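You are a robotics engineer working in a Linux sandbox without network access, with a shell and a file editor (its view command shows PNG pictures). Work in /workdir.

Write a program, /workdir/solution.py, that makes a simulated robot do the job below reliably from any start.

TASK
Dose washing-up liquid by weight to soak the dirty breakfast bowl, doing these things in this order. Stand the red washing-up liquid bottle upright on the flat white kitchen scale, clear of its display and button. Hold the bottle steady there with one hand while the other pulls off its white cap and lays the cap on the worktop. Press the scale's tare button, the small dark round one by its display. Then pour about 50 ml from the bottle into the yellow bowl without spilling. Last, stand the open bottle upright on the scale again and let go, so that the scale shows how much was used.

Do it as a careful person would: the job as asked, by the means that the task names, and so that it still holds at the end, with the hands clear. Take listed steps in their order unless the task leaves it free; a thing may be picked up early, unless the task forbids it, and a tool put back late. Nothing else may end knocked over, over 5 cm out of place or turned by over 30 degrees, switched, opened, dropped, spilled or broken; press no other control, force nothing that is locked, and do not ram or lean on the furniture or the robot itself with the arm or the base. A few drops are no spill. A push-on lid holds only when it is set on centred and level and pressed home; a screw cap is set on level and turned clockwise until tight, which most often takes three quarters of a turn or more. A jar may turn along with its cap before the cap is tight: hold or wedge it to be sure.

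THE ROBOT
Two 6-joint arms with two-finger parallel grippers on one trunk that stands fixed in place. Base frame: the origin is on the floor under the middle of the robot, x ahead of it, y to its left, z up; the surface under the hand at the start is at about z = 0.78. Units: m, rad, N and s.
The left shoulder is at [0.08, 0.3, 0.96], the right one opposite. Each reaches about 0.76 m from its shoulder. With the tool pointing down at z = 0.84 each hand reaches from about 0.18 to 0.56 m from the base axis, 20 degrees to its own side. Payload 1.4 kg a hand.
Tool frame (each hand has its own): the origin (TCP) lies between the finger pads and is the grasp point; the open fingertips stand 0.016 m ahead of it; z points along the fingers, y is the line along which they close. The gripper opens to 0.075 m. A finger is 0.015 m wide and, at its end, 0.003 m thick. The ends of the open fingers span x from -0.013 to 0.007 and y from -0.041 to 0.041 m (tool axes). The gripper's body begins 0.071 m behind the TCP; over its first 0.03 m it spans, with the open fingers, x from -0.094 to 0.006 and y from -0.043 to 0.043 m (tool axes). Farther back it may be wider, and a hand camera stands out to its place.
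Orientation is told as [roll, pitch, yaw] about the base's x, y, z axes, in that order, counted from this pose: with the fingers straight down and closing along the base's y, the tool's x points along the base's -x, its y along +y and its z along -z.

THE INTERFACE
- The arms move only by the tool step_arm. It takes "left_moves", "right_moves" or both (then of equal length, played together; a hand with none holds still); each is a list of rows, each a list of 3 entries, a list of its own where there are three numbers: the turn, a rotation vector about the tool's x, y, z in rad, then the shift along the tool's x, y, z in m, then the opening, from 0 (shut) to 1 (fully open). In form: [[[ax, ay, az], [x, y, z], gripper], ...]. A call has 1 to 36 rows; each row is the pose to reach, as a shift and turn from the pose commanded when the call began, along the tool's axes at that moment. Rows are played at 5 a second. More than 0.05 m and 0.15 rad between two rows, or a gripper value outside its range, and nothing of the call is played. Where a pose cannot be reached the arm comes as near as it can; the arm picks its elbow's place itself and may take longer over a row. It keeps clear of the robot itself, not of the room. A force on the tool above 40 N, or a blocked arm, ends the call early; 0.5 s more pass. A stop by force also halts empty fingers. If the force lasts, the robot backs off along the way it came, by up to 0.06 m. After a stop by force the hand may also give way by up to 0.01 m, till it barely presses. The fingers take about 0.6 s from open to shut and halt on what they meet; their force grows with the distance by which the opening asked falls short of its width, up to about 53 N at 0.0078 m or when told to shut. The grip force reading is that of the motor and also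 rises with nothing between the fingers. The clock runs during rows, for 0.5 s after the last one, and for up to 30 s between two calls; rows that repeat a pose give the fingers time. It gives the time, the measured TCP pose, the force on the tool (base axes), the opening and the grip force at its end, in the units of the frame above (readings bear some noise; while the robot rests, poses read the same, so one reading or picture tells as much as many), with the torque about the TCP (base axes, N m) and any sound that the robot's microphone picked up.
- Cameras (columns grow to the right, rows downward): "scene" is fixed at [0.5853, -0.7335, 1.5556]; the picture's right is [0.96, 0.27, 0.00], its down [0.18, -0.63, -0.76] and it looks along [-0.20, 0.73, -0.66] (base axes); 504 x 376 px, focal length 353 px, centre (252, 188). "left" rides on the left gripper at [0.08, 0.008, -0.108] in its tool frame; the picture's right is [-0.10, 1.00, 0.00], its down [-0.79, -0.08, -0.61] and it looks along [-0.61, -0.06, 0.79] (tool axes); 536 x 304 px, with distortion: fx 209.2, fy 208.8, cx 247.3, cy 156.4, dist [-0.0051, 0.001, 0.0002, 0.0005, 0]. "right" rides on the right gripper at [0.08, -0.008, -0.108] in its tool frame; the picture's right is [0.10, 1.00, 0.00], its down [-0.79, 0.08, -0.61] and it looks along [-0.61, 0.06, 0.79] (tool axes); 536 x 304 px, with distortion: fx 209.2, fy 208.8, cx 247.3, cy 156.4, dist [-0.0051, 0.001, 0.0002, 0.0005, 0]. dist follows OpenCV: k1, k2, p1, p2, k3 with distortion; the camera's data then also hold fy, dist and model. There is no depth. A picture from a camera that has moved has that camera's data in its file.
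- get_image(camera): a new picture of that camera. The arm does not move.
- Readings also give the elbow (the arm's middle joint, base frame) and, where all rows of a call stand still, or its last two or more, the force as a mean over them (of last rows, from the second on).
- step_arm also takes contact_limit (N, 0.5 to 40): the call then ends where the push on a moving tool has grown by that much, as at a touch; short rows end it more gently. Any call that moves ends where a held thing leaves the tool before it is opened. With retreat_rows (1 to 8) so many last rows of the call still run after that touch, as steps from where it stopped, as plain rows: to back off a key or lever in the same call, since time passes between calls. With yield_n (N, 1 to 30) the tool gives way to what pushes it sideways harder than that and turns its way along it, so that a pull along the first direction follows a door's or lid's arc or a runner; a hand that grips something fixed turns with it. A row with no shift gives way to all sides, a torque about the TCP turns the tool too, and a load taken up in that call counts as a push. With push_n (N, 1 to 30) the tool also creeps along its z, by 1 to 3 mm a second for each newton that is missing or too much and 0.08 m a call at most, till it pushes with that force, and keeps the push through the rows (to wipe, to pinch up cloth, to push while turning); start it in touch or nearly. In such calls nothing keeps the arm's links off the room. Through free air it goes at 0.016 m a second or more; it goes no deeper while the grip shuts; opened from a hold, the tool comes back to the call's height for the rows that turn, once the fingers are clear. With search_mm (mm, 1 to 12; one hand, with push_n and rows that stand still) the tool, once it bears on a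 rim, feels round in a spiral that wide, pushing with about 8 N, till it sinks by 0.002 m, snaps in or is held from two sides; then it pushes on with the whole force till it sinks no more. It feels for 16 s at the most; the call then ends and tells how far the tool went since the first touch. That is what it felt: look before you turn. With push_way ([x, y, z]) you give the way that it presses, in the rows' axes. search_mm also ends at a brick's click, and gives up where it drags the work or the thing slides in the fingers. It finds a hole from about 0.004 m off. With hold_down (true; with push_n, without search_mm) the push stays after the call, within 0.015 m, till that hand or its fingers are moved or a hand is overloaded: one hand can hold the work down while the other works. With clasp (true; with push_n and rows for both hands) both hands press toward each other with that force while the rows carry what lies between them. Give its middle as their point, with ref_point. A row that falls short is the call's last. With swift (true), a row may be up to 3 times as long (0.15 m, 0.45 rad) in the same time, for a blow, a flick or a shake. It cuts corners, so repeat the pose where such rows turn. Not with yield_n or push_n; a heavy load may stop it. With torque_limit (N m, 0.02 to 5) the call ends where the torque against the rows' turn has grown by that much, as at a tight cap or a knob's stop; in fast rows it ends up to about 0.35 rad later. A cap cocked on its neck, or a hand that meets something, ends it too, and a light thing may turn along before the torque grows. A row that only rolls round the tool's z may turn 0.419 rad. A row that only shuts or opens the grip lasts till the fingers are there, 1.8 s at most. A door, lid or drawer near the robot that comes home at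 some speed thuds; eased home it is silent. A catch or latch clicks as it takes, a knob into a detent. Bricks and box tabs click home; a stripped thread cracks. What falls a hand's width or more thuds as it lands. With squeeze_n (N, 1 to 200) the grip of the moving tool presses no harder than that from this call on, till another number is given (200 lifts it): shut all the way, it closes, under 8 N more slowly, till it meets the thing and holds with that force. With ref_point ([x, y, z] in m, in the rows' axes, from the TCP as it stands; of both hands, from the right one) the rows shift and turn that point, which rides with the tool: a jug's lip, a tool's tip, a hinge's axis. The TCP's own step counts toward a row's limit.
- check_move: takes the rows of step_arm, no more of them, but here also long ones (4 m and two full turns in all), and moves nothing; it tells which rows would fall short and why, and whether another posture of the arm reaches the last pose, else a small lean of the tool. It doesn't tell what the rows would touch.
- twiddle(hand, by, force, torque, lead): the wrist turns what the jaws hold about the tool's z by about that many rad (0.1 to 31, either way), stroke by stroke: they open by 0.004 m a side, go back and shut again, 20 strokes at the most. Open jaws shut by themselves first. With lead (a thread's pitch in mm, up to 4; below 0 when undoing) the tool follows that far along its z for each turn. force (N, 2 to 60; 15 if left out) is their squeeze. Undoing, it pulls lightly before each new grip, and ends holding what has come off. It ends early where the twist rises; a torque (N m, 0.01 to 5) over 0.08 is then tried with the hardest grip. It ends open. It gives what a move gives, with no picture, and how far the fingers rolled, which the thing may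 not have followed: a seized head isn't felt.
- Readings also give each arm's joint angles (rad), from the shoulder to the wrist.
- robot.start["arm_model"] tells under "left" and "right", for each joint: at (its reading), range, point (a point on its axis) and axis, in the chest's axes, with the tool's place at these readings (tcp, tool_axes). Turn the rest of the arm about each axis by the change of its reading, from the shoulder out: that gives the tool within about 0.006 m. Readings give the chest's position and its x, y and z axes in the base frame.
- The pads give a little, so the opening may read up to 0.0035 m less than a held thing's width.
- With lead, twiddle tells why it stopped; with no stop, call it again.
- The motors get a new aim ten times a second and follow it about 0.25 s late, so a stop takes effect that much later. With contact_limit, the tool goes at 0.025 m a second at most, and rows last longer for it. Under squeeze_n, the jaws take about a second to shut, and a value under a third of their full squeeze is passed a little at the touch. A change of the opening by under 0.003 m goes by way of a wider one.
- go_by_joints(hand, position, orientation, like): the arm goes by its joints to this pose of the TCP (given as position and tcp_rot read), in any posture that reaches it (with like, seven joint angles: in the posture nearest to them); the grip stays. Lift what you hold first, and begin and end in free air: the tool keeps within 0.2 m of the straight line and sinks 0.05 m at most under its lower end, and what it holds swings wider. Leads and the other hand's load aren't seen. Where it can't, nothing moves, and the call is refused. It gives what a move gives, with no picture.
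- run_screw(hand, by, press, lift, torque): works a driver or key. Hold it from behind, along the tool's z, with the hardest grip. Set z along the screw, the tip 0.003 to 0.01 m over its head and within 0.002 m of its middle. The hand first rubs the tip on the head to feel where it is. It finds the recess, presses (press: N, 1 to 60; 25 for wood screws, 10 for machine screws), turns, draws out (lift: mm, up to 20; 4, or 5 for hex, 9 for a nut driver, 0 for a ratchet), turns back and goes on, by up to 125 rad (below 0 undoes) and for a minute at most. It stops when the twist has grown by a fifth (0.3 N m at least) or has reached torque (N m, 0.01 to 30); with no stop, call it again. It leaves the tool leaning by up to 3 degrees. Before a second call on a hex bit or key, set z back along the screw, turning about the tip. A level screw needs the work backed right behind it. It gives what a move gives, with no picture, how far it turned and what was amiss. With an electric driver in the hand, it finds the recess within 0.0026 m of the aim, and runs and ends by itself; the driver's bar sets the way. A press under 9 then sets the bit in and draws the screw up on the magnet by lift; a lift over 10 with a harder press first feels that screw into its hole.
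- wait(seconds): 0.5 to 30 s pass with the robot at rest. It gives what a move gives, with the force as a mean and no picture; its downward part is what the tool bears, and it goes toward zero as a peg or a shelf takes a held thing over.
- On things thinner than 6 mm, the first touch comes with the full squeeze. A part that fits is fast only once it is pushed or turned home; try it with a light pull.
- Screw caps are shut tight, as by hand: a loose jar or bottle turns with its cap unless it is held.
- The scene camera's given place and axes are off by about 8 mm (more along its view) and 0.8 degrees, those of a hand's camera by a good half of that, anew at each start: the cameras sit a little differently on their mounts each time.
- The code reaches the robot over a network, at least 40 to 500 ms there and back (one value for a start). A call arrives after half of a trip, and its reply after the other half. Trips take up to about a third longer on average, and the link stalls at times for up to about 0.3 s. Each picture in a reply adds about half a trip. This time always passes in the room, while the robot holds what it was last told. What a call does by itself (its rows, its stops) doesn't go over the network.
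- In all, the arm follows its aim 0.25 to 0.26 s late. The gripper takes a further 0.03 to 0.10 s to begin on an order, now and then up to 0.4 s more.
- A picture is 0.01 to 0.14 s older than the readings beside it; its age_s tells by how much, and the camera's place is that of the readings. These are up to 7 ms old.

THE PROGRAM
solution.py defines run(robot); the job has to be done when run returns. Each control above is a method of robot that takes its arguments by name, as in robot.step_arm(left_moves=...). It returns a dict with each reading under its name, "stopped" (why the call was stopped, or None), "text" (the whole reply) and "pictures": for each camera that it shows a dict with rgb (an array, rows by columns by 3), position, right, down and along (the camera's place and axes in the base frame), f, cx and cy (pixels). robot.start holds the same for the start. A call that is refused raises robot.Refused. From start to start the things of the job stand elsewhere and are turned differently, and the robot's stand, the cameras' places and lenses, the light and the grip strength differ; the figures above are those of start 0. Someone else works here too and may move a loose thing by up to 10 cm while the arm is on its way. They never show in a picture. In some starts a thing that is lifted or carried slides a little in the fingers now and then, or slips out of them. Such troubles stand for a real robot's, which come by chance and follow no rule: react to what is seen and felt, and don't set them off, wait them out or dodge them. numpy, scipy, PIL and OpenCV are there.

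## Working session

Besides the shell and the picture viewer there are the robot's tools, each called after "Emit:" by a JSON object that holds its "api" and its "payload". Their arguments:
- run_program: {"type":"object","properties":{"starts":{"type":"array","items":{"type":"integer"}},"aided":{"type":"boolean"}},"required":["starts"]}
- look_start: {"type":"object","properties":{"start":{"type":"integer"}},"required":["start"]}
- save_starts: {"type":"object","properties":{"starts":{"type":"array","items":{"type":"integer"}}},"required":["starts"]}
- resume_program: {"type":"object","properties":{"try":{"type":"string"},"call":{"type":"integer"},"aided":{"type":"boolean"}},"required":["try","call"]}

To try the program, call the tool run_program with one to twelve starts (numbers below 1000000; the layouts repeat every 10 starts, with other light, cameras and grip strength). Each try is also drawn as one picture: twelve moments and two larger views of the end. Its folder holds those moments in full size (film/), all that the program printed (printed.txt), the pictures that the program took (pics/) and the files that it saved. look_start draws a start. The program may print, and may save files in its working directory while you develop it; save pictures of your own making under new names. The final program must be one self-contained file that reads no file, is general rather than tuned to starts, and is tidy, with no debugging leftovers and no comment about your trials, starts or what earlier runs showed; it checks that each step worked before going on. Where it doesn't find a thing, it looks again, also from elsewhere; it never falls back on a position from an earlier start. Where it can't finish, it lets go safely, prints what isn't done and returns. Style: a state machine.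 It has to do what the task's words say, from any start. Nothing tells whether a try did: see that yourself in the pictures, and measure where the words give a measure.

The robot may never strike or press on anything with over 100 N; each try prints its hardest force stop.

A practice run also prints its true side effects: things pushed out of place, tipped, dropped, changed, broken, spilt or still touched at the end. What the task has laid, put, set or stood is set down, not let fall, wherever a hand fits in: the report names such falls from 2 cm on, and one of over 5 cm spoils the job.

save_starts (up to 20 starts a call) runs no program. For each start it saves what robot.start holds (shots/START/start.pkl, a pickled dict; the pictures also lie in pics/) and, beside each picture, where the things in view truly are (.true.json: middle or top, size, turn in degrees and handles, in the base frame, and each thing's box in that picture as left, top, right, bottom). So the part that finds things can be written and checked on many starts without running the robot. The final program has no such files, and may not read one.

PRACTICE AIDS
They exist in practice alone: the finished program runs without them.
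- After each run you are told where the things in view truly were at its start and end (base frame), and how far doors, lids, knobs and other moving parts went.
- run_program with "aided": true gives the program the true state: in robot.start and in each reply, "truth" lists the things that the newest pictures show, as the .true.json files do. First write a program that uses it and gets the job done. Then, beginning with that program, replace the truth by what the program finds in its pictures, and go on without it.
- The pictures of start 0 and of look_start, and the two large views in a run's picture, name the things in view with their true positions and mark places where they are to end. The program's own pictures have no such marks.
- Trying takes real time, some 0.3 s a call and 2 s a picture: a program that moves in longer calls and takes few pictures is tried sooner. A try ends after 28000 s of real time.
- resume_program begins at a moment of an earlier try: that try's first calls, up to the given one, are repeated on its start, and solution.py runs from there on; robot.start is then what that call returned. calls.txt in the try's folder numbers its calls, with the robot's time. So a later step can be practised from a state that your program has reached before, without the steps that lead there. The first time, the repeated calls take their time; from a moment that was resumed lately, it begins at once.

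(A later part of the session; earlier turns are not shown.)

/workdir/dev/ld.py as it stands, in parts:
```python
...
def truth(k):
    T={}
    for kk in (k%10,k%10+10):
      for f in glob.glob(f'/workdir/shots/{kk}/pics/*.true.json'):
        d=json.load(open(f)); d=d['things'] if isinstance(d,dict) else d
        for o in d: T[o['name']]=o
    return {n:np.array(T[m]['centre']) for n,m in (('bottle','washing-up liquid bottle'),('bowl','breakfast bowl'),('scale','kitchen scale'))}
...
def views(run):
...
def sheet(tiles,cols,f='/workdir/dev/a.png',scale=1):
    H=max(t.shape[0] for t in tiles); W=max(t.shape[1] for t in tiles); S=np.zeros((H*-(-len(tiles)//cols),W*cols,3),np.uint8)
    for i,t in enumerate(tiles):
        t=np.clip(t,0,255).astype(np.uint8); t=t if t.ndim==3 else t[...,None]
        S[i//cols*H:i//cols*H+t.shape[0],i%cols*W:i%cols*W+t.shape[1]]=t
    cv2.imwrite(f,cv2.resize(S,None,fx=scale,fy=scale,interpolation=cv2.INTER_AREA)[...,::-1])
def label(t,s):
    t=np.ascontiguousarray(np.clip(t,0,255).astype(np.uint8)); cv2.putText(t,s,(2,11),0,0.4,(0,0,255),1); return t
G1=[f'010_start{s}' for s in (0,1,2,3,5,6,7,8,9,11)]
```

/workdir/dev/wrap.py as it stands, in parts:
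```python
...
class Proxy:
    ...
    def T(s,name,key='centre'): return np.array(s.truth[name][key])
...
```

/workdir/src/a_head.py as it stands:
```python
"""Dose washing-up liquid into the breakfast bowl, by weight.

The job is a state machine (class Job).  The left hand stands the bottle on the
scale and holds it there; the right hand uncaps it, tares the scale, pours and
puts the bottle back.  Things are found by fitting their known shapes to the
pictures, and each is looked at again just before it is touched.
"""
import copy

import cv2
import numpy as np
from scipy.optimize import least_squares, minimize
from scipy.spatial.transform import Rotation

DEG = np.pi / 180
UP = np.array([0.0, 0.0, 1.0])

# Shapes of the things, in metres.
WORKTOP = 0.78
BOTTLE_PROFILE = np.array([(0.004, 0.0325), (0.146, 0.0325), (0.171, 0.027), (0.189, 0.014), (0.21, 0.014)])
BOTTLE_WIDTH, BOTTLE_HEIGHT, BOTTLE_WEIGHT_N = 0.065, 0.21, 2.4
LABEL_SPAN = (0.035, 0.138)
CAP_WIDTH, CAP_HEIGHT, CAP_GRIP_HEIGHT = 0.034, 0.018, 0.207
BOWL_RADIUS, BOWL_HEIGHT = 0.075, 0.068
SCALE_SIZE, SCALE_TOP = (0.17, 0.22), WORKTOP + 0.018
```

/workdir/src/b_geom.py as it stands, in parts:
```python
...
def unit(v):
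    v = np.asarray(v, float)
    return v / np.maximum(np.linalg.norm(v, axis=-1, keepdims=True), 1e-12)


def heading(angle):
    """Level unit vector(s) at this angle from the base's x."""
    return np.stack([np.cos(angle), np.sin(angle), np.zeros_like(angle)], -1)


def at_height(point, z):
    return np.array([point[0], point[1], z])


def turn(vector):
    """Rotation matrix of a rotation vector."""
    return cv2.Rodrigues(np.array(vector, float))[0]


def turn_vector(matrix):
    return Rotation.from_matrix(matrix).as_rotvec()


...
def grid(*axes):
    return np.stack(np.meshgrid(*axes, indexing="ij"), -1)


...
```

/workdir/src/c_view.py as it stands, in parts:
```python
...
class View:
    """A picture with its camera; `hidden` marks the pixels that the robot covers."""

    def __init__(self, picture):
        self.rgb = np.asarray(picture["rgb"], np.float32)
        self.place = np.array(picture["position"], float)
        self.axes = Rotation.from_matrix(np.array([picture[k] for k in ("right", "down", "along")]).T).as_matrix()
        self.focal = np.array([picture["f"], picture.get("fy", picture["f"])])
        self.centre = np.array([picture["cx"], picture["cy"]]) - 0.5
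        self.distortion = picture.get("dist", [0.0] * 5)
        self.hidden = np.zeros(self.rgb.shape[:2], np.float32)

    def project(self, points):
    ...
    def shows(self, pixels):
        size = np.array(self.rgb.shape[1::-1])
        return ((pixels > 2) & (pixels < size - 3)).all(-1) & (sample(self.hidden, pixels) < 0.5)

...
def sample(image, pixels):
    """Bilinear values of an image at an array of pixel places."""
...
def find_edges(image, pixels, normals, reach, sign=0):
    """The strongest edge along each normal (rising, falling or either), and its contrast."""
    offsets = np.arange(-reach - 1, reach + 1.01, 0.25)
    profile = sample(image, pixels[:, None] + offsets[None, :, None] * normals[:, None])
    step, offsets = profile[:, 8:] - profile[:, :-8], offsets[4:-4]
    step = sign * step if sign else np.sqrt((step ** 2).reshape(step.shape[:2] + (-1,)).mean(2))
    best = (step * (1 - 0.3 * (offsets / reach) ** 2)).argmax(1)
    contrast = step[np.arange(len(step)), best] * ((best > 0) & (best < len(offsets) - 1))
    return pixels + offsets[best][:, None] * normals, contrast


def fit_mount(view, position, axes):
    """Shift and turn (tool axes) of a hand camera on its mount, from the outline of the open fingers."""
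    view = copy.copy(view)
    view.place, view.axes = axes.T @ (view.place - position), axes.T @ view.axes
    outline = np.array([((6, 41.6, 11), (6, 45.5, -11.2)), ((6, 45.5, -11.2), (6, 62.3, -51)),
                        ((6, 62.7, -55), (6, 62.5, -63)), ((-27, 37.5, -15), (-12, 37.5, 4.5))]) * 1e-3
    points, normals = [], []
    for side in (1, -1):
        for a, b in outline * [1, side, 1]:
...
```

View /workdir/dev/a.png

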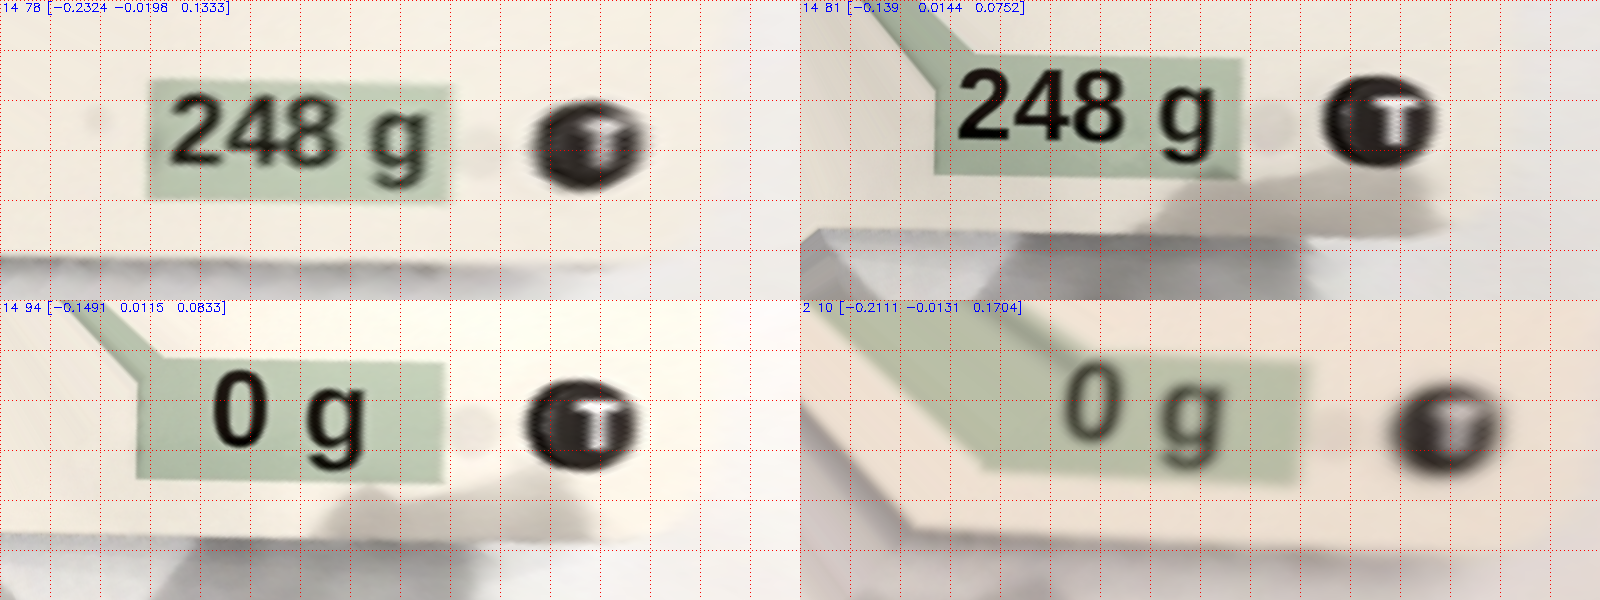

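View /workdir/dev/b.png

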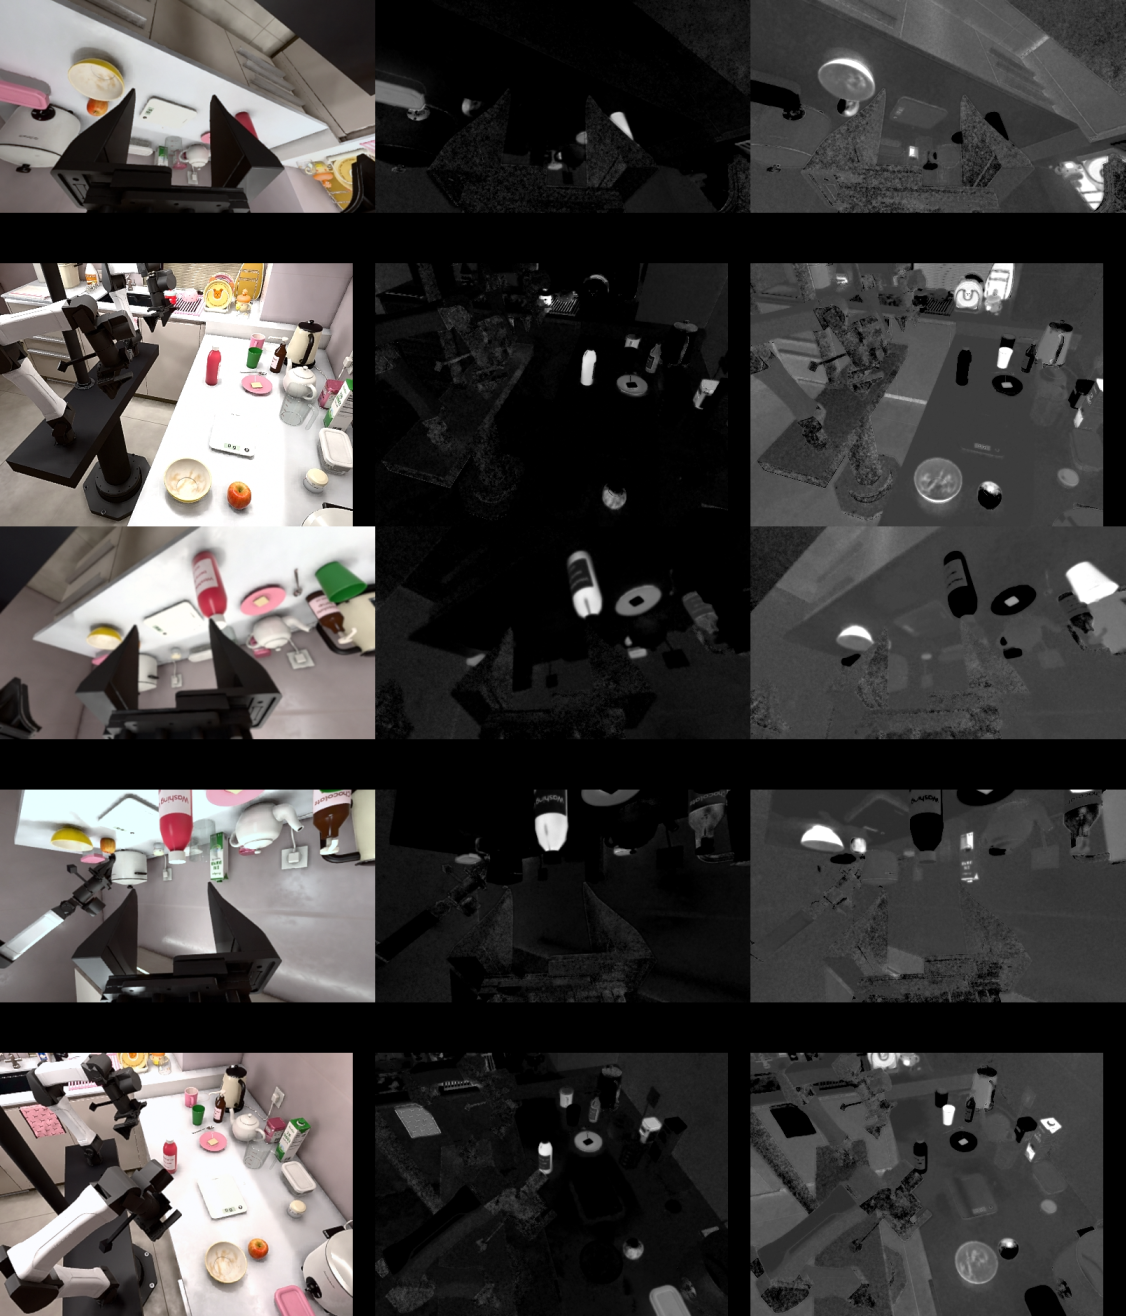

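```bash
cd /workdir && find / \( -name "*.ttf" -o -name "*.otf" \) 2>/dev/null | head; python3 -c "import PIL,cv2;print(PIL.__version__,cv2.__version__)"
python3 - <<'EOF'
import re
s=open('/workdir/src/a_head.py').read()
s=s.replace("SCALE_SIZE, SCALE_TOP = (0.17, 0.22), WORKTOP + 0.018\n","""SCALE_TOP = WORKTOP + 0.018
# Parts of the scale, from the middle of its display; x runs along the lettering.
DISPLAY_HALF = np.array([0.0302, 0.012])
BUTTON, BUTTON_RADIUS = np.array([0.055, 0.0, 0.003]), 0.009
PAN, PAN_HALF = np.array([0.0, 0.104, 0.0]), 0.07
SCALE_MIDDLE, SCALE_HALF = np.array([0.0, 0.086, 0.0]), np.array([0.085, 0.11])
""")
open('/workdir/src/a_head.py','w').write(s)
s=open('/workdir/src/c_view.py').read()
s=s.replace('''"""A picture with its camera;''','''"""A white-balanced picture with its camera;''')
s=s.replace('''        self.rgb = np.asarray(picture["rgb"], np.float32)
''','''        rgb = np.asarray(picture["rgb"], np.float32)
        pale = rgb.min(2) * (rgb.max(2) < 252)
        white = np.median(rgb[pale >= np.percentile(pale, 85)], axis=0) + 1
        self.rgb = np.minimum(rgb * (white.min() / white), 255 * white.min() / white.max())
''')
s=s.replace('''def fit_mount(''','''def fit_outline(view, outline, spread, passes):
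    """Fit a shape's parameters to the edges in a picture.

    outline(x) gives points of the shape's contour and their outward directions, and spread how far each
    parameter may stray from zero.  Each pass is a function that finds edges near the projected contour.
    Returns the parameters, which points lie on an edge, and which are in sight.
    """
    def misses(x):
        return ((view.project(outline(x)[0]) - edges) * normals).sum(1)

    x = np.zeros(len(spread))
    for number, search in enumerate(passes):
        points, outward = outline(x)
        pixels = view.project(points)
        normals, in_sight = unit(view.project(points + 1e-4 * outward) - pixels), view.shows(pixels)
        edges, usable = search(pixels, normals)
        usable = usable & in_sight & view.shows(edges)
        noise, loss = (0.4, "cauchy") if number >= len(passes) - 2 else (1.0, "soft_l1")
        x = least_squares(lambda x: np.r_[misses(x)[usable] / noise, x / spread], x, loss=loss, x_scale=spread).x
    return x, usable & (np.abs(misses(x)) < 1.0), in_sight


def edge_search(image, reach, sign, least):
    def search(pixels, normals):
        edges, contrast = find_edges(image, pixels, normals, reach, sign)
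        return edges, contrast > least
    return search


def seen_mean(view, values, pixels):
    """Mean of the values whose pixels are in sight (over the last axis), and their share."""
    seen = view.shows(pixels)
    return (values * seen).sum(-1) / np.maximum(seen.sum(-1), 1), seen.mean(-1)


def fit_mount(''')
s=s.replace("step = sign * step if sign else","step = np.reshape(sign, (-1, 1)) * step if np.any(sign) else")
open('/workdir/src/c_view.py','w').write(s)
EOF
cat > src/d_find.py <<'EOF'

# ---------------------------------------------------------------- finding things

def places_near(view, point, radius, step, slack):
    """Places to try around a point, also higher and lower by as much as a camera off by `slack` rad errs."""
    offsets = grid(*[np.arange(-radius, radius + step / 2, step)] * 2, [0]).reshape(-1, 3)
    level = point + offsets[np.linalg.norm(offsets, axis=1) <= radius]
    layers = round(slack * np.linalg.norm(point - view.place) / (1.5 * step))
    return np.vstack([level + 1.5 * step * layer * UP for layer in range(-layers, layers + 1)])


def redness(view):
    red, green, blue = np.moveaxis(view.rgb, 2, 0)
    return (red - np.maximum(green, 2 * green - blue)) / (red + 30)


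def yellowness(view):
    red, green, blue = np.moveaxis(view.rgb, 2, 0)
    return (np.minimum(np.minimum(red, green), 2 * green - 0.85 * red) - blue) / (green + 30)


def bottle_contour(view, foot, axis, heights, sides):
    """Points where the sight lines graze a bottle, and the outward directions there."""
    radius = np.interp(heights, *BOTTLE_PROFILE.T)
    slope = (np.interp(heights + 1e-4, *BOTTLE_PROFILE.T) - radius) / 1e-4
    centres = foot[..., None, :] + heights[:, None] * axis
    along = (view.place - centres) @ axis
    across = view.place - centres - along[..., None] * axis
    cosine = np.clip((radius + slope * along) / np.linalg.norm(across, axis=-1), -0.95, 0.95)[..., None]
    radial = cosine * unit(across) + sides[:, None] * np.sqrt(1 - cosine ** 2) * np.cross(axis, unit(across))
    return centres + radius[:, None] * radial, radial - slope[:, None] * axis


def score_bottles(view, feet, axis):
    """How well a bottle at each of these places explains the red in a picture (1 at best)."""
    heights = np.tile([0.012, 0.022, 0.032, 0.06, 0.085, 0.11, 0.142, 0.152, 0.162, 0.172], 2)
    points, outward = bottle_contour(view, feet, axis, heights, np.repeat([1, -1], 10))
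    red = cv2.blur(np.clip((redness(view) - 0.25) / 0.25, 0, 1), (3, 3))
    inner, outer = view.project(points - 0.011 * outward), view.project(points + 0.011 * outward)
    low, high = heights < LABEL_SPAN[0], heights > LABEL_SPAN[1]
    below, _ = seen_mean(view, 1 - sample(red, inner[:, low]), inner[:, low])
    above, _ = seen_mean(view, 1 - sample(red, inner[:, high]), inner[:, high])
    toward = unit(np.cross(axis, np.cross(view.place - feet, axis)))
    ends = view.project(np.stack([feet + 0.035 * toward - 0.012 * axis, feet - 0.03 * toward + 0.22 * axis], 1))
    outer = np.concatenate([outer, ends, ends], 1)
    around, _ = seen_mean(view, sample(red, outer), outer)
    share = view.shows(inner[:, low | high]).mean(1)
    return (1 - np.maximum(below, above) - 1.5 * around) * np.interp(share, [0, 0.2, 0.4, 1], [0, 0.3, 0.8, 1])


def fit_bottle(view, foot, axis=UP):
    """The foot and axis that match the bottle's outline, or None."""
    heights = np.r_[np.arange(0.008, 0.145, 0.005), np.arange(0.149, 0.17, 0.003), np.arange(0.173, 0.188, 0.002)]
    heights, sides = np.tile(heights, 2), np.repeat([1, -1], len(heights))
    plain = (heights < LABEL_SPAN[0]) | (heights > LABEL_SPAN[1])
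    sideways = unit(np.cross(axis, view.place - foot))
    middle = foot + 0.12 * axis

    def placed(x):
        leaning = unit(axis + x[3] * sideways + x[4] * np.cross(axis, sideways))
        return middle + x[:3] - 0.12 * leaning, leaning

    red = np.clip(redness(view), 0, 0.5)
    reach = max(4, round(0.012 * view.focal[0] / np.linalg.norm(middle - view.place)))
    passes = [edge_search(red, r, -1, np.where(plain, 0.04, 9)) for r in (reach, 4)]
    passes += [edge_search(view.rgb, r, 0, np.where(plain, 8, 14)) for r in (3, 2)]
    x, matched, in_sight = fit_outline(view, lambda x: bottle_contour(view, *placed(x), heights, sides),
                                       np.array([0.02, 0.02, 0.02, 0.06, 0.02]), passes)
    return placed(x) if (matched & plain).sum() >= max(14, 0.55 * (in_sight & plain).sum()) else None


def find_bottle(view, near, radius, slack=0.03):
    """Foot and axis of the bottle standing within this radius of a place, or None."""
    feet = places_near(view, near, radius, 0.01, slack)
    scores = score_bottles(view, feet, UP)
    return fit_bottle(view, feet[scores.argmax()]) if scores.max() > 0.45 else None


def find_bowl(view, near, radius, slack=0.03):
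    """Middle of the rim of the bowl standing within this radius of a place, or None."""
    rims = places_near(view, at_height(near, WORKTOP + BOWL_HEIGHT), radius, 0.01, slack)
    ring = heading(np.arange(0, 360, 18) * DEG)
    yellow = yellowness(view)
    soft = cv2.blur(np.clip(yellow, 0, 0.25), (3, 3))
    inner, beside, below = (view.project(rims[:, None] + BOWL_RADIUS * scale * ring - drop * UP)
                            for scale, drop in ((0.88, 0), (1.15, 0), (1.15, 0.6 * BOWL_HEIGHT)))
    step = sample(soft, inner) - np.minimum(sample(soft, beside), sample(soft, below))
    scores, share = seen_mean(view, np.minimum(step / 0.05, 1) + step, inner)
    scores *= np.interp(share, [0.25, 0.5, 1], [0, 0.85, 1])
    return fit_bowl(view, rims[scores.argmax()]) if scores.max() > 0.6 else None


def fit_bowl(view, rim):
    """The middle of the rim, from where the lining meets the yellow wall (near side) or the worktop (far side)."""
    ring = heading(np.arange(0, 360, 5) * DEG)
    sight = unit(view.place - rim - BOWL_RADIUS * ring)
    near_side = (sight * ring).sum(1) > 0.62 * sight[:, 2]
    radii = np.where(near_side, BOWL_RADIUS - 0.0025, BOWL_RADIUS)[:, None]
    yellow = np.clip(yellowness(view), -0.02, 0.5)
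    reach = max(4, round(0.016 * view.focal[0] / np.linalg.norm(rim - view.place)))
    passes = [edge_search(yellow, r, np.where(near_side, 1, -1), 0.025) for r in (reach, 4, 3, 2)]
    x, matched, in_sight = fit_outline(
        view, lambda x: (rim + x[:3] + radii * ring @ turn([x[3], x[4], 0]).T, ring),
        np.array([0.02, 0.02, 0.02, 0.03, 0.03]), passes)
    return rim + x[:3] if matched.sum() >= max(26, 0.6 * in_sight.sum()) else None


class Scale:
    """Where the scale stands: the middle of its display, and its axes."""

    def __init__(self, display, axes):
        self.display, self.axes = display, axes

    def at(self, local):
        return self.display + local @ self.axes.T


def find_scale(view, near, radius, yaws=np.arange(-180, 180, 10) * DEG):
    """The scale whose green display and dark button lie within this radius of a place, or None."""
    step, half = 0.003, 26
    span = np.arange(-round(radius / step) - half, round(radius / step) + half + 1) * step
    places = at_height(near, SCALE_TOP) + grid(span, span, [0])[:, :, 0]
    pixels = view.project(places)
    colour, seen = np.log(sample(view.rgb, pixels) + 20), view.shows(pixels).astype(np.float32)
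    features = np.dstack([colour.mean(2), 4 * (colour[..., 1] - colour[..., ::2].mean(2))]) * seen[..., None]
    filling = cv2.blur(features, (21, 21)) / np.maximum(cv2.blur(seen, (21, 21)), 1e-3)[..., None]
    features += filling * (1 - seen[..., None])
    in_sight = cv2.blur(seen, (25, 25))[half:-half, half:-half] > 0.8
    patch, middle = grid(*[np.arange(-half, half + 1) * step] * 2, [0])[:, :, 0], np.array([0.02, 0, 0])
    best = 0.55, None
    for yaw in yaws:
        axes = turn([0, 0, yaw])
        local = (patch @ axes + middle)[..., :2]
        display = (np.abs(local) < DISPLAY_HALF).all(-1)
        button = np.linalg.norm(local - BUTTON[:2], axis=-1) < BUTTON_RADIUS + 0.001
        window = ((np.abs(local - [0.012, 0.012]) < [0.068, 0.032]).all(-1))[..., None].astype(np.float32)
        pattern = cv2.GaussianBlur(np.dstack([-0.4 * display - 0.8 * button, 0.3 * display]), (0, 0), 1.2)
        pattern = ((pattern - (pattern * window).sum((0, 1)) / window.sum()) * window).astype(np.float32)
        total, squares = (cv2.filter2D(f, -1, window)[half:-half, half:-half] for f in (features, features ** 2))
        variation = np.sqrt(np.maximum((squares - total ** 2 / window.sum()).sum(2), 0) + 0.003 * window.sum())
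        scores = cv2.matchTemplate(features, pattern, cv2.TM_CCORR) / (variation * np.linalg.norm(pattern)) * in_sight
        spot = np.unravel_index(scores.argmax(), scores.shape)
        if scores[spot] > best[0]:
            best = scores[spot], Scale(places[half:, half:][spot] - axes @ middle, axes)
    find_scale.score = best[0]
    return best[1]

EOF
cat > dev/t12.py <<'EOF'
exec(open('dev/ld.py').read())
f=lambda a: '      none     ' if a is None else ' '.join(f'{x*1e3:4.0f}' for x in a)
for r in G1:
    V=views(r); T=truth(V[0].start)
    for v in V[:3]:
        t=time.time(); sl=0.02 if v.cam=='scene' else 0.08; C=np.array([.5,0,WORKTOP])
        b=find_bottle(v,C,0.5,sl); t1=time.time(); w=find_bowl(v,C,0.5,sl); t2=time.time(); s=find_scale(v,C,0.4); t3=time.time()
        print(f'{v.start:2d} {v.cam:5s} bottle',f(b and b[0]+.105*b[1]-T['bottle']),'| bowl',f(None if w is None else w-T['bowl']-.034*UP),'| scale',f(s and s.at(SCALE_MIDDLE*0)-T['scale']-[0,-.086,.009]),s and round(turn_vector(s.axes)[2]/DEG),round(float(find_scale.score),2),f'{t1-t:.1f} {t2-t1:.1f} {t3-t2:.1f}')
EOF
python3 dev/t12.py
```

```text
12.3.0 4.12.0
 0 left  bottle   49  -21   -1 | bowl       none      | scale   38  -60    0 -10 0.83 0.5 0.2 1.2
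 0 right bottle       none      | bowl   11   19   28 | scale   74   42    0 0 0.82 0.3 0.2 1.2
 0 scene bottle  -23  135  -78 | bowl   -5   -2    6 | scale   -7    3    0 0 0.68 0.2 0.1 1.2
 1 left  bottle   15    1   -1 | bowl  -18   12   -5 | scale -109   43    0 90 0.62 0.5 0.2 1.2
 1 right bottle    1   -6  -12 | bowl   -2   -8    2 | scale   -9  -12    0 0 0.86 0.4 0.2 1.1
 1 scene bottle       none      | bowl  -17   31   39 | scale  -15  -18    0 0 0.73 0.1 0.1 1.1
 2 left  bottle       none      | bowl  -52   33   34 | scale  -29  -20    0 0 0.77 0.4 0.2 1.1
 2 right bottle   66   61  -40 | bowl   -3   -8    8 | scale   25  -11    0 0 0.85 0.4 0.3 1.1
 2 scene bottle  -10   16  -12 | bowl   -2  -17   13 | scale   -5   -8    0 0 0.81 0.2 0.1 1.1
 3 left  bottle       none      | bowl   10   -5   27 | scale   54  -41    0 0 0.84 0.5 0.3 1.1
 3 right bottle   24   31   34 | bowl    2    6   12 | scale   30   16    0 0 0.89 0.4 0.3 1.1
 3 scene bottle   -5   55  -28 | bowl  -13    0   31 | scale   -9   19    0 0 0.76 0.3 0.2 1.1
 5 left  bottle   46   -3  -41 | bowl       none      | scale  -16   24    0 0 0.83 0.5 0.2 1.1
 5 right bottle       none      | bowl  -11  -24   -9 | scale -122  -23    0 90 0.63 0.4 0.3 1.1
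 5 scene bottle   -7   26   -8 | bowl   -7   -2   12 | scale   -4   12    0 0 0.68 0.3 0.2 1.1
 6 left  bottle   13  -18   -7 | bowl       none      | scale   27  -53    0 0 0.85 0.5 0.2 1.1
 6 right bottle       none      | bowl  -16    5    1 | scale  -18    4    0 0 0.88 0.4 0.3 1.1
 6 scene bottle   -2    4   -8 | bowl  -16   55   30 | scale   -9   22    0 0 0.85 0.3 0.2 1.1
 7 left  bottle       none      | bowl  -22   46    1 | scale  -41   34    0 0 0.82 0.5 0.2 1.1
 7 right bottle   -8   -5   -7 | bowl   -7   -4   -3 | scale  -26  -11    0 0 0.85 0.4 0.3 1.1
 7 scene bottle   -3   40  -64 | bowl  -10   -9   -4 | scale  -17  -11    0 0 0.77 0.2 0.1 1.1
 8 left  bottle  127   -4  -78 | bowl       none      | scale   31  -13    0 0 0.86 0.5 0.2 1.1
 8 right bottle       none      | bowl   -1   35   25 | scale   61   83    0 10 0.8 0.4 0.3 1.1
 8 scene bottle       none      | bowl   14    1   -2 | scale   10    5    0 0 0.79 0.2 0.2 1.1
 9 left  bottle       none      | bowl  -34   -7    1 | scale  -10  -24    0 -10 0.8 0.5 0.2 1.1
 9 right bottle       none      | bowl    1    3   12 | scale   17    9    0 0 0.87 0.3 0.3 1.1
 9 scene bottle       none      | bowl  -31  -20   34 | scale  -28    6    0 0 0.8 0.2 0.2 1.1
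11 left  bottle   13   -0    2 | bowl  -24   12   -4 | scale  222  473    0 -120 0.57 0.5 0.2 1.1
11 right bottle    4    1  -18 | bowl   -3   -9   -1 | scale  -12  -12    0 0 0.83 0.4 0.3 1.1
11 scene bottle    7   -3    6 | bowl    9  -10   14 | scale    9    3    0 0 0.7 0.2 0.1 1.1
```

```bash
cd /workdir && python3 - <<'EOF'
s=open('/workdir/src/c_view.py').read()
old=s[s.index('    def misses(x):\n        return ((view.project(outline'):s.index('def edge_search')]
new='''    def misses(x):
        return ((view.project(outline(x[:-1])[0]) - edges) * normals).sum(1) + x[-1]

    x = np.zeros(len(spread) + 1)
    for number, search in enumerate(passes):
        points, outward = outline(x[:-1])
        pixels = view.project(points)
        normals, in_sight = unit(view.project(points + 1e-4 * outward) - pixels), view.shows(pixels)
        edges, usable = search(pixels, normals)
        usable = usable & in_sight & view.shows(edges)
        noise, bleed, loss = (0.4, 0.1, "cauchy") if number >= len(passes) - 2 else (1.0, 0.5, "soft_l1")
        scales = np.r_[spread, bleed]
        x = least_squares(lambda x: np.r_[misses(x)[usable] / noise, np.tile(x / scales / 3, 9)], x,
                          loss=loss, x_scale=scales, ftol=1e-4).x
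        fit_outline.dbg=(view.project(outline(x[:-1])[0]),edges,usable,x)
    return x[:-1], usable & (np.abs(misses(x)) < 1.0), in_sight


'''
s=s.replace(old,new).replace("Returns the parameters, which points","Blur may push all edges outward alike, which is fitted too.\n    Returns the parameters, which points")
open('/workdir/src/c_view.py','w').write(s)
EOF
cat > dev/t13.py <<'EOF'
exec(open('dev/ld.py').read()); tiles=[]
for r in G1:
    V=views(r); T=truth(V[0].start)
    for v in V[:3]:
        sl=0.02 if v.cam=='scene' else 0.08; C=np.array([.5,0,WORKTOP]); fit_outline.dbg=None
        feet=places_near(v,C,0.5,0.01,sl); sc=score_bottles(v,feet,UP); far=np.linalg.norm(v.project(feet+.1*UP)-v.project(feet[sc.argmax()]+.1*UP),axis=1)>30
        b=find_bottle(v,C,0.5,sl); c=v.project(feet[sc.argmax()]+.1*UP); k=2.0
        M=np.array([[k,0,80-k*c[0]],[0,k,130-k*c[1]]]); t=label(cv2.warpAffine(v.rgb,M,(160,260)),f'{v.start}{v.cam[0]} {sc.max():.2f} {sc[far].max():.2f} {b is not None}')
        if fit_outline.dbg:
            P,E,u,x=fit_outline.dbg
            for p in P: cv2.circle(t,tuple((M@[*p,1]).round().astype(int).tolist()),0,(0,255,0))
            for p in E[u]: cv2.circle(t,tuple((M@[*p,1]).round().astype(int).tolist()),1,(0,0,255),-1)
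        tiles.append(t)
sheet(tiles,10)
EOF
python3 dev/t13.py
```

```text
(no output)
```

View /workdir/dev/a.png

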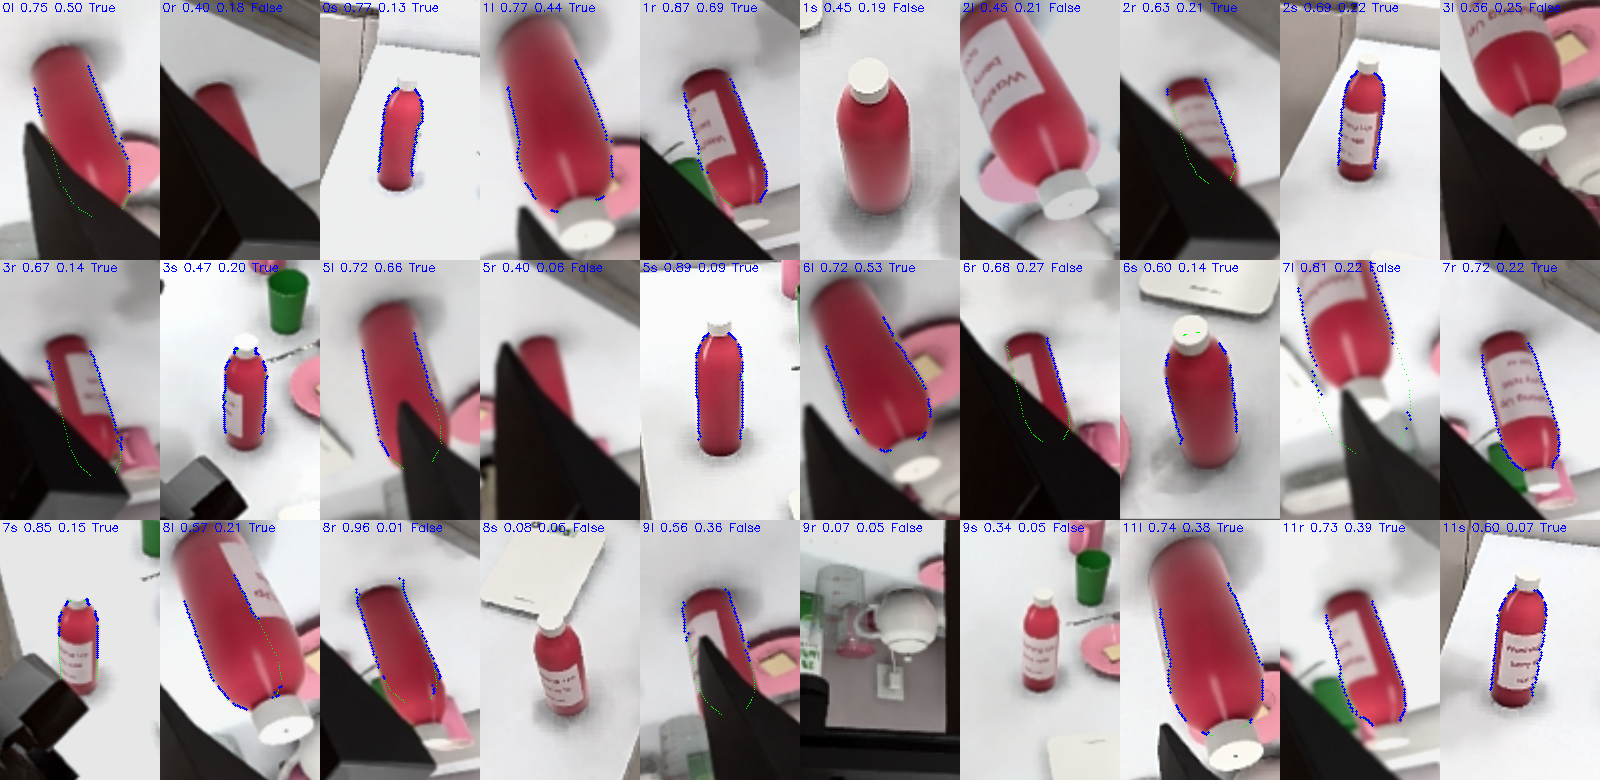

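```bash
cd /workdir && python3 - <<'EOF'
s=open('/workdir/src/d_find.py').read()
old=s[s.index('def score_bottles'):s.index('def find_bowl')]
new='''def bottle_front(view, foot, axis, height, radius, angles):
    """Points of a circle round a bottle's axis, at these angles from the side that faces the camera."""
    across = unit(np.cross(axis, view.place - foot))[..., None, :]
    angles = np.array(angles)[:, None] * DEG
    return foot[..., None, :] + height * axis + radius * (
        np.cos(angles) * np.cross(across, axis) + np.sin(angles) * across)


def score_bottles(view, feet, axis):
    """How well a bottle at each of these places explains the red in a picture (1 at best)."""
    def front(*circles):
        return np.concatenate([bottle_front(view, feet, axis, *circle, (-55, 0, 55)) for circle in circles], 1)

    def mean(image, points):
        pixels = view.project(points)
        return seen_mean(view, sample(image, pixels), pixels)

    red = cv2.blur(redness(view), (3, 3))
    heights = np.tile([0.01, 0.03, 0.07, 0.11, 0.14, 0.16, 0.175], 2)
    contour, outward = bottle_contour(view, feet, axis, heights, np.repeat([1, -1], 7))
    pale_foot, foot_seen = mean(np.clip((0.35 - red) / 0.3, 0, 1), front((0.008, 0.032), (0.022, 0.032)))
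    pale_top, top_seen = mean(np.clip((0.45 - red) / 0.2, 0, 1), front((0.147, 0.032), (0.16, 0.03), (0.172, 0.026)))
    stray = np.clip(red / 0.55, 0, 1) ** 2
    beside, _ = mean(stray, contour + 0.012 * outward)
    beyond, _ = mean(stray, front((-0.012, 0.042), (0.225, -0.015)))
    in_sight = np.interp(foot_seen + top_seen, [0.3, 0.8, 2], [0, 0.75, 1])
    return (1 - np.hypot(pale_foot, pale_top) - 1.2 * beside - 0.8 * beyond) * in_sight


def fit_bottle(view, foot, axis=UP, capped=False):
    """The foot and axis that match the bottle's outline, or None.  With capped, the cap's lower edge counts too."""
    heights = np.r_[np.arange(0.008, 0.145, 0.005), np.arange(0.149, 0.17, 0.003), np.arange(0.173, 0.188, 0.002)]
    heights, sides = np.tile(heights, 2), np.repeat([1, -1], len(heights))
    ends = [(0.001, 0.031, -1)] + [(CAP_EDGE, 0.015, 1)] * capped
    angles = np.linspace(-40, 40, 8)
    plain = np.r_[(heights < LABEL_SPAN[0]) | (heights > LABEL_SPAN[1]), np.ones(len(ends) * len(angles), bool)]
    sideways = unit(np.cross(axis, view.place - foot))
    middle = foot + 0.12 * axis

    def placed(x):
        leaning = unit(axis + x[3] * sideways + x[4] * np.cross(axis, sideways))
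        return middle + x[:3] - 0.12 * leaning, leaning

    def outline(x):
        foot, axis = placed(x)
        parts = [bottle_contour(view, foot, axis, heights, sides)]
        parts += [(bottle_front(view, foot, axis, height, radius, angles), np.tile(way * axis, (len(angles), 1)))
                  for height, radius, way in ends]
        return [np.vstack(part) for part in zip(*parts)]

    red = np.clip(redness(view), 0, 0.5)
    reach = max(4, round(0.014 * view.focal[0] / np.linalg.norm(middle - view.place)))
    passes = [edge_search(red, r, -1, np.where(plain, 0.04, 0.12)) for r in (reach, 4)]
    passes += [edge_search(view.rgb, r, 0, np.where(plain, 8, 14)) for r in (3, 2)]
    x, matched, in_sight = fit_outline(view, outline, np.array([0.02, 0.02, 0.02, 0.06, 0.02]), passes)
    fit_bottle.q = (matched & plain).sum(), (in_sight & plain).sum()
    return placed(x) if (matched & plain).sum() >= max(16, 0.5 * (in_sight & plain).sum()) else None


def find_bottle(view, near, radius, slack=0.03, capped=False):
    """Foot and axis of the bottle standing within this radius of a place, or None."""
    feet = places_near(view, near, radius, 0.01, slack)
    scores = score_bottles(view, feet, UP) - np.abs(feet[:, 2] - near[2])
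    return fit_bottle(view, feet[scores.argmax()], UP, capped) if scores.max() > 0.4 else None


'''
s=s.replace(old,new); open('/workdir/src/d_find.py','w').write(s)
s=open('/workdir/src/a_head.py').read()
s=s.replace("CAP_WIDTH, CAP_HEIGHT, CAP_GRIP_HEIGHT = 0.034, 0.018, 0.207","CAP_WIDTH, CAP_EDGE, CAP_GRIP_HEIGHT = 0.034, 0.196, 0.207").replace("LABEL_SPAN = (0.035, 0.138)","LABEL_SPAN = (0.033, 0.138)")
open('/workdir/src/a_head.py','w').write(s)
EOF
python3 dev/t13.py; python3 dev/t12.py | cut -c1-53 | paste - - -
```

```text
 0 left  bottle   42  -20   -7 | bowl       none     	 0 right bottle       none      | bowl   11   19   28	 0 scene bottle   -9   12   -9 | bowl   -5   -2    6 
 1 left  bottle   16    1   -2 | bowl  -18   12   -5 	 1 right bottle    0   -8  -12 | bowl   -2   -8    2 	 1 scene bottle  -12   -7    3 | bowl  -17   27   36 
 2 left  bottle    1  -13  -12 | bowl  -49   27   31 	 2 right bottle   57   42  -15 | bowl   -3   -8    8 	 2 scene bottle   -8    1   -4 | bowl   -2  -17   13 
 3 left  bottle   11   -8   14 | bowl    5    5   32 	 3 right bottle   28   40   -0 | bowl    1    6   12 	 3 scene bottle   -8   42  -17 | bowl  -13    0   30 
 5 left  bottle   40   -3  -63 | bowl       none     	 5 right bottle       none      | bowl  -12  -24   -9	 5 scene bottle   -8   18   -3 | bowl   -7   -2   13 
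 6 left  bottle   -2  -20  -10 | bowl       none     	 6 right bottle       none      | bowl  -16    5    1	 6 scene bottle   -2    3  -21 | bowl  -16   55   30 
 7 left  bottle   -6    7  -14 | bowl  -24   49    2 	 7 right bottle  -10   -8   -7 | bowl   -7   -4   -3 	 7 scene bottle   -7   20  -43 | bowl  -10   -9   -1 
 8 left  bottle    3   -3    3 | bowl       none     	 8 right bottle  -14   59   42 | bowl   -1   35   25 	 8 scene bottle   16   -9  -28 | bowl   14   -1   -4 
 9 left  bottle   23  -20   -9 | bowl  -35   -4    2 	 9 right bottle       none      | bowl    0    3   12	 9 scene bottle  -21   38  -21 | bowl  -31  -20   34 
11 left  bottle   14    0   -0 | bowl  -24   12   -4 	11 right bottle    1   -5  -16 | bowl   -3   -9   -1 	11 scene bottle    6    2    2 | bowl    9  -11   15 
```

View /workdir/dev/a.png

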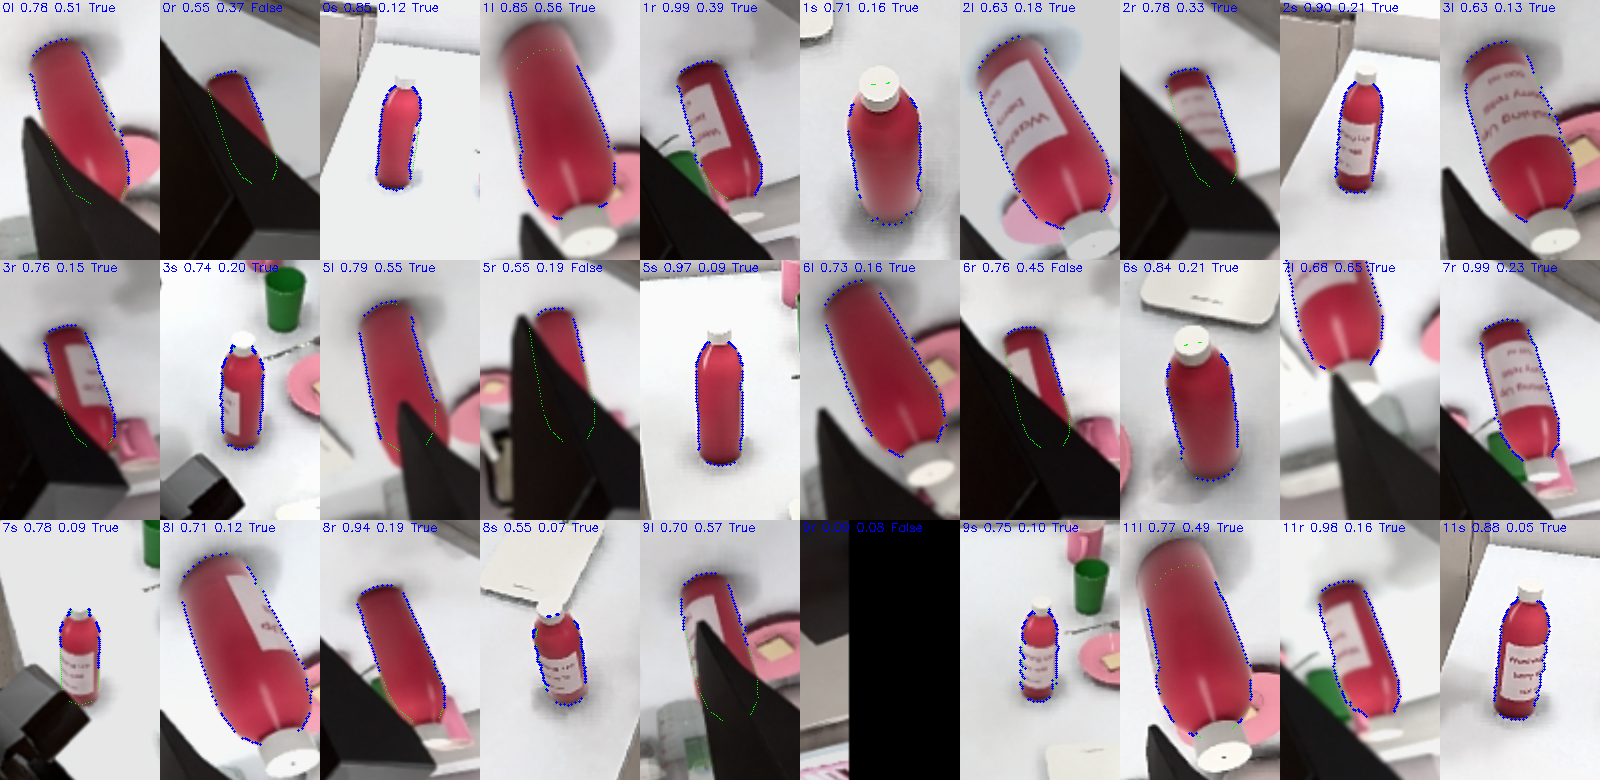

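```bash
cd /workdir && python3 - <<'EOF'
s=open('/workdir/src/c_view.py').read()
old=s[s.index('        noise, bleed, loss ='):s.index('        fit_outline.dbg')]
new='''        noise, bleed = (0.4, 0.1) if number >= len(passes) - 2 else (1.5, 0.5)
        scales = np.r_[spread, bleed]
        x = least_squares(lambda x: np.r_[softened(misses(x)[usable] / noise), x / scales], x,
                          x_scale=scales, ftol=1e-4).x
'''
s=s.replace(old,new).replace('def fit_outline(','''def softened(misses):
    """Misses scaled so that stray large ones count little in a least-squares fit."""
    return np.sign(misses) * np.sqrt(np.log1p(misses ** 2))


def fit_outline(''')
open('/workdir/src/c_view.py','w').write(s)
EOF
cat > dev/t14.py <<'EOF'
exec(open('dev/ld.py').read()); tiles=[]
VV=[v for r in G1 for v in views(r)[1:3]]+[views('009_start14')[i] for i in (0,8,18,21)]
for v in VV:
        T=truth(v.start)
        sl=0.02 if v.cam=='scene' else 0.08; C=np.array([.5,0,WORKTOP]); fit_outline.dbg=None
        b=find_bowl(v,C,0.5,sl); w=T['bowl']+.034*UP if b is None else b; c=v.project(w); k=80/(v.focal[0]*.075/((w-v.place)@v.axes[:,2]))
        M=np.array([[k,0,100-k*c[0]],[0,k,100-k*c[1]]]); t=label(cv2.warpAffine(v.rgb,M,(200,200)),f"{v.start}{v.cam[0]} {b is not None} {np.linalg.norm(w-v.place)/np.linalg.norm(T['bowl']+.034*UP-v.place):.3f}")
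        if fit_outline.dbg:
            P,E,u,x=fit_outline.dbg
            for p in P: cv2.circle(t,tuple((M@[*p,1]).round().astype(int).tolist()),0,(255,0,0))
            for p in E[u]: cv2.circle(t,tuple((M@[*p,1]).round().astype(int).tolist()),0,(0,0,255),-1)
        tiles.append(t)
sheet(tiles,8)
EOF
python3 dev/t14.py
```

```text
(no output)
```

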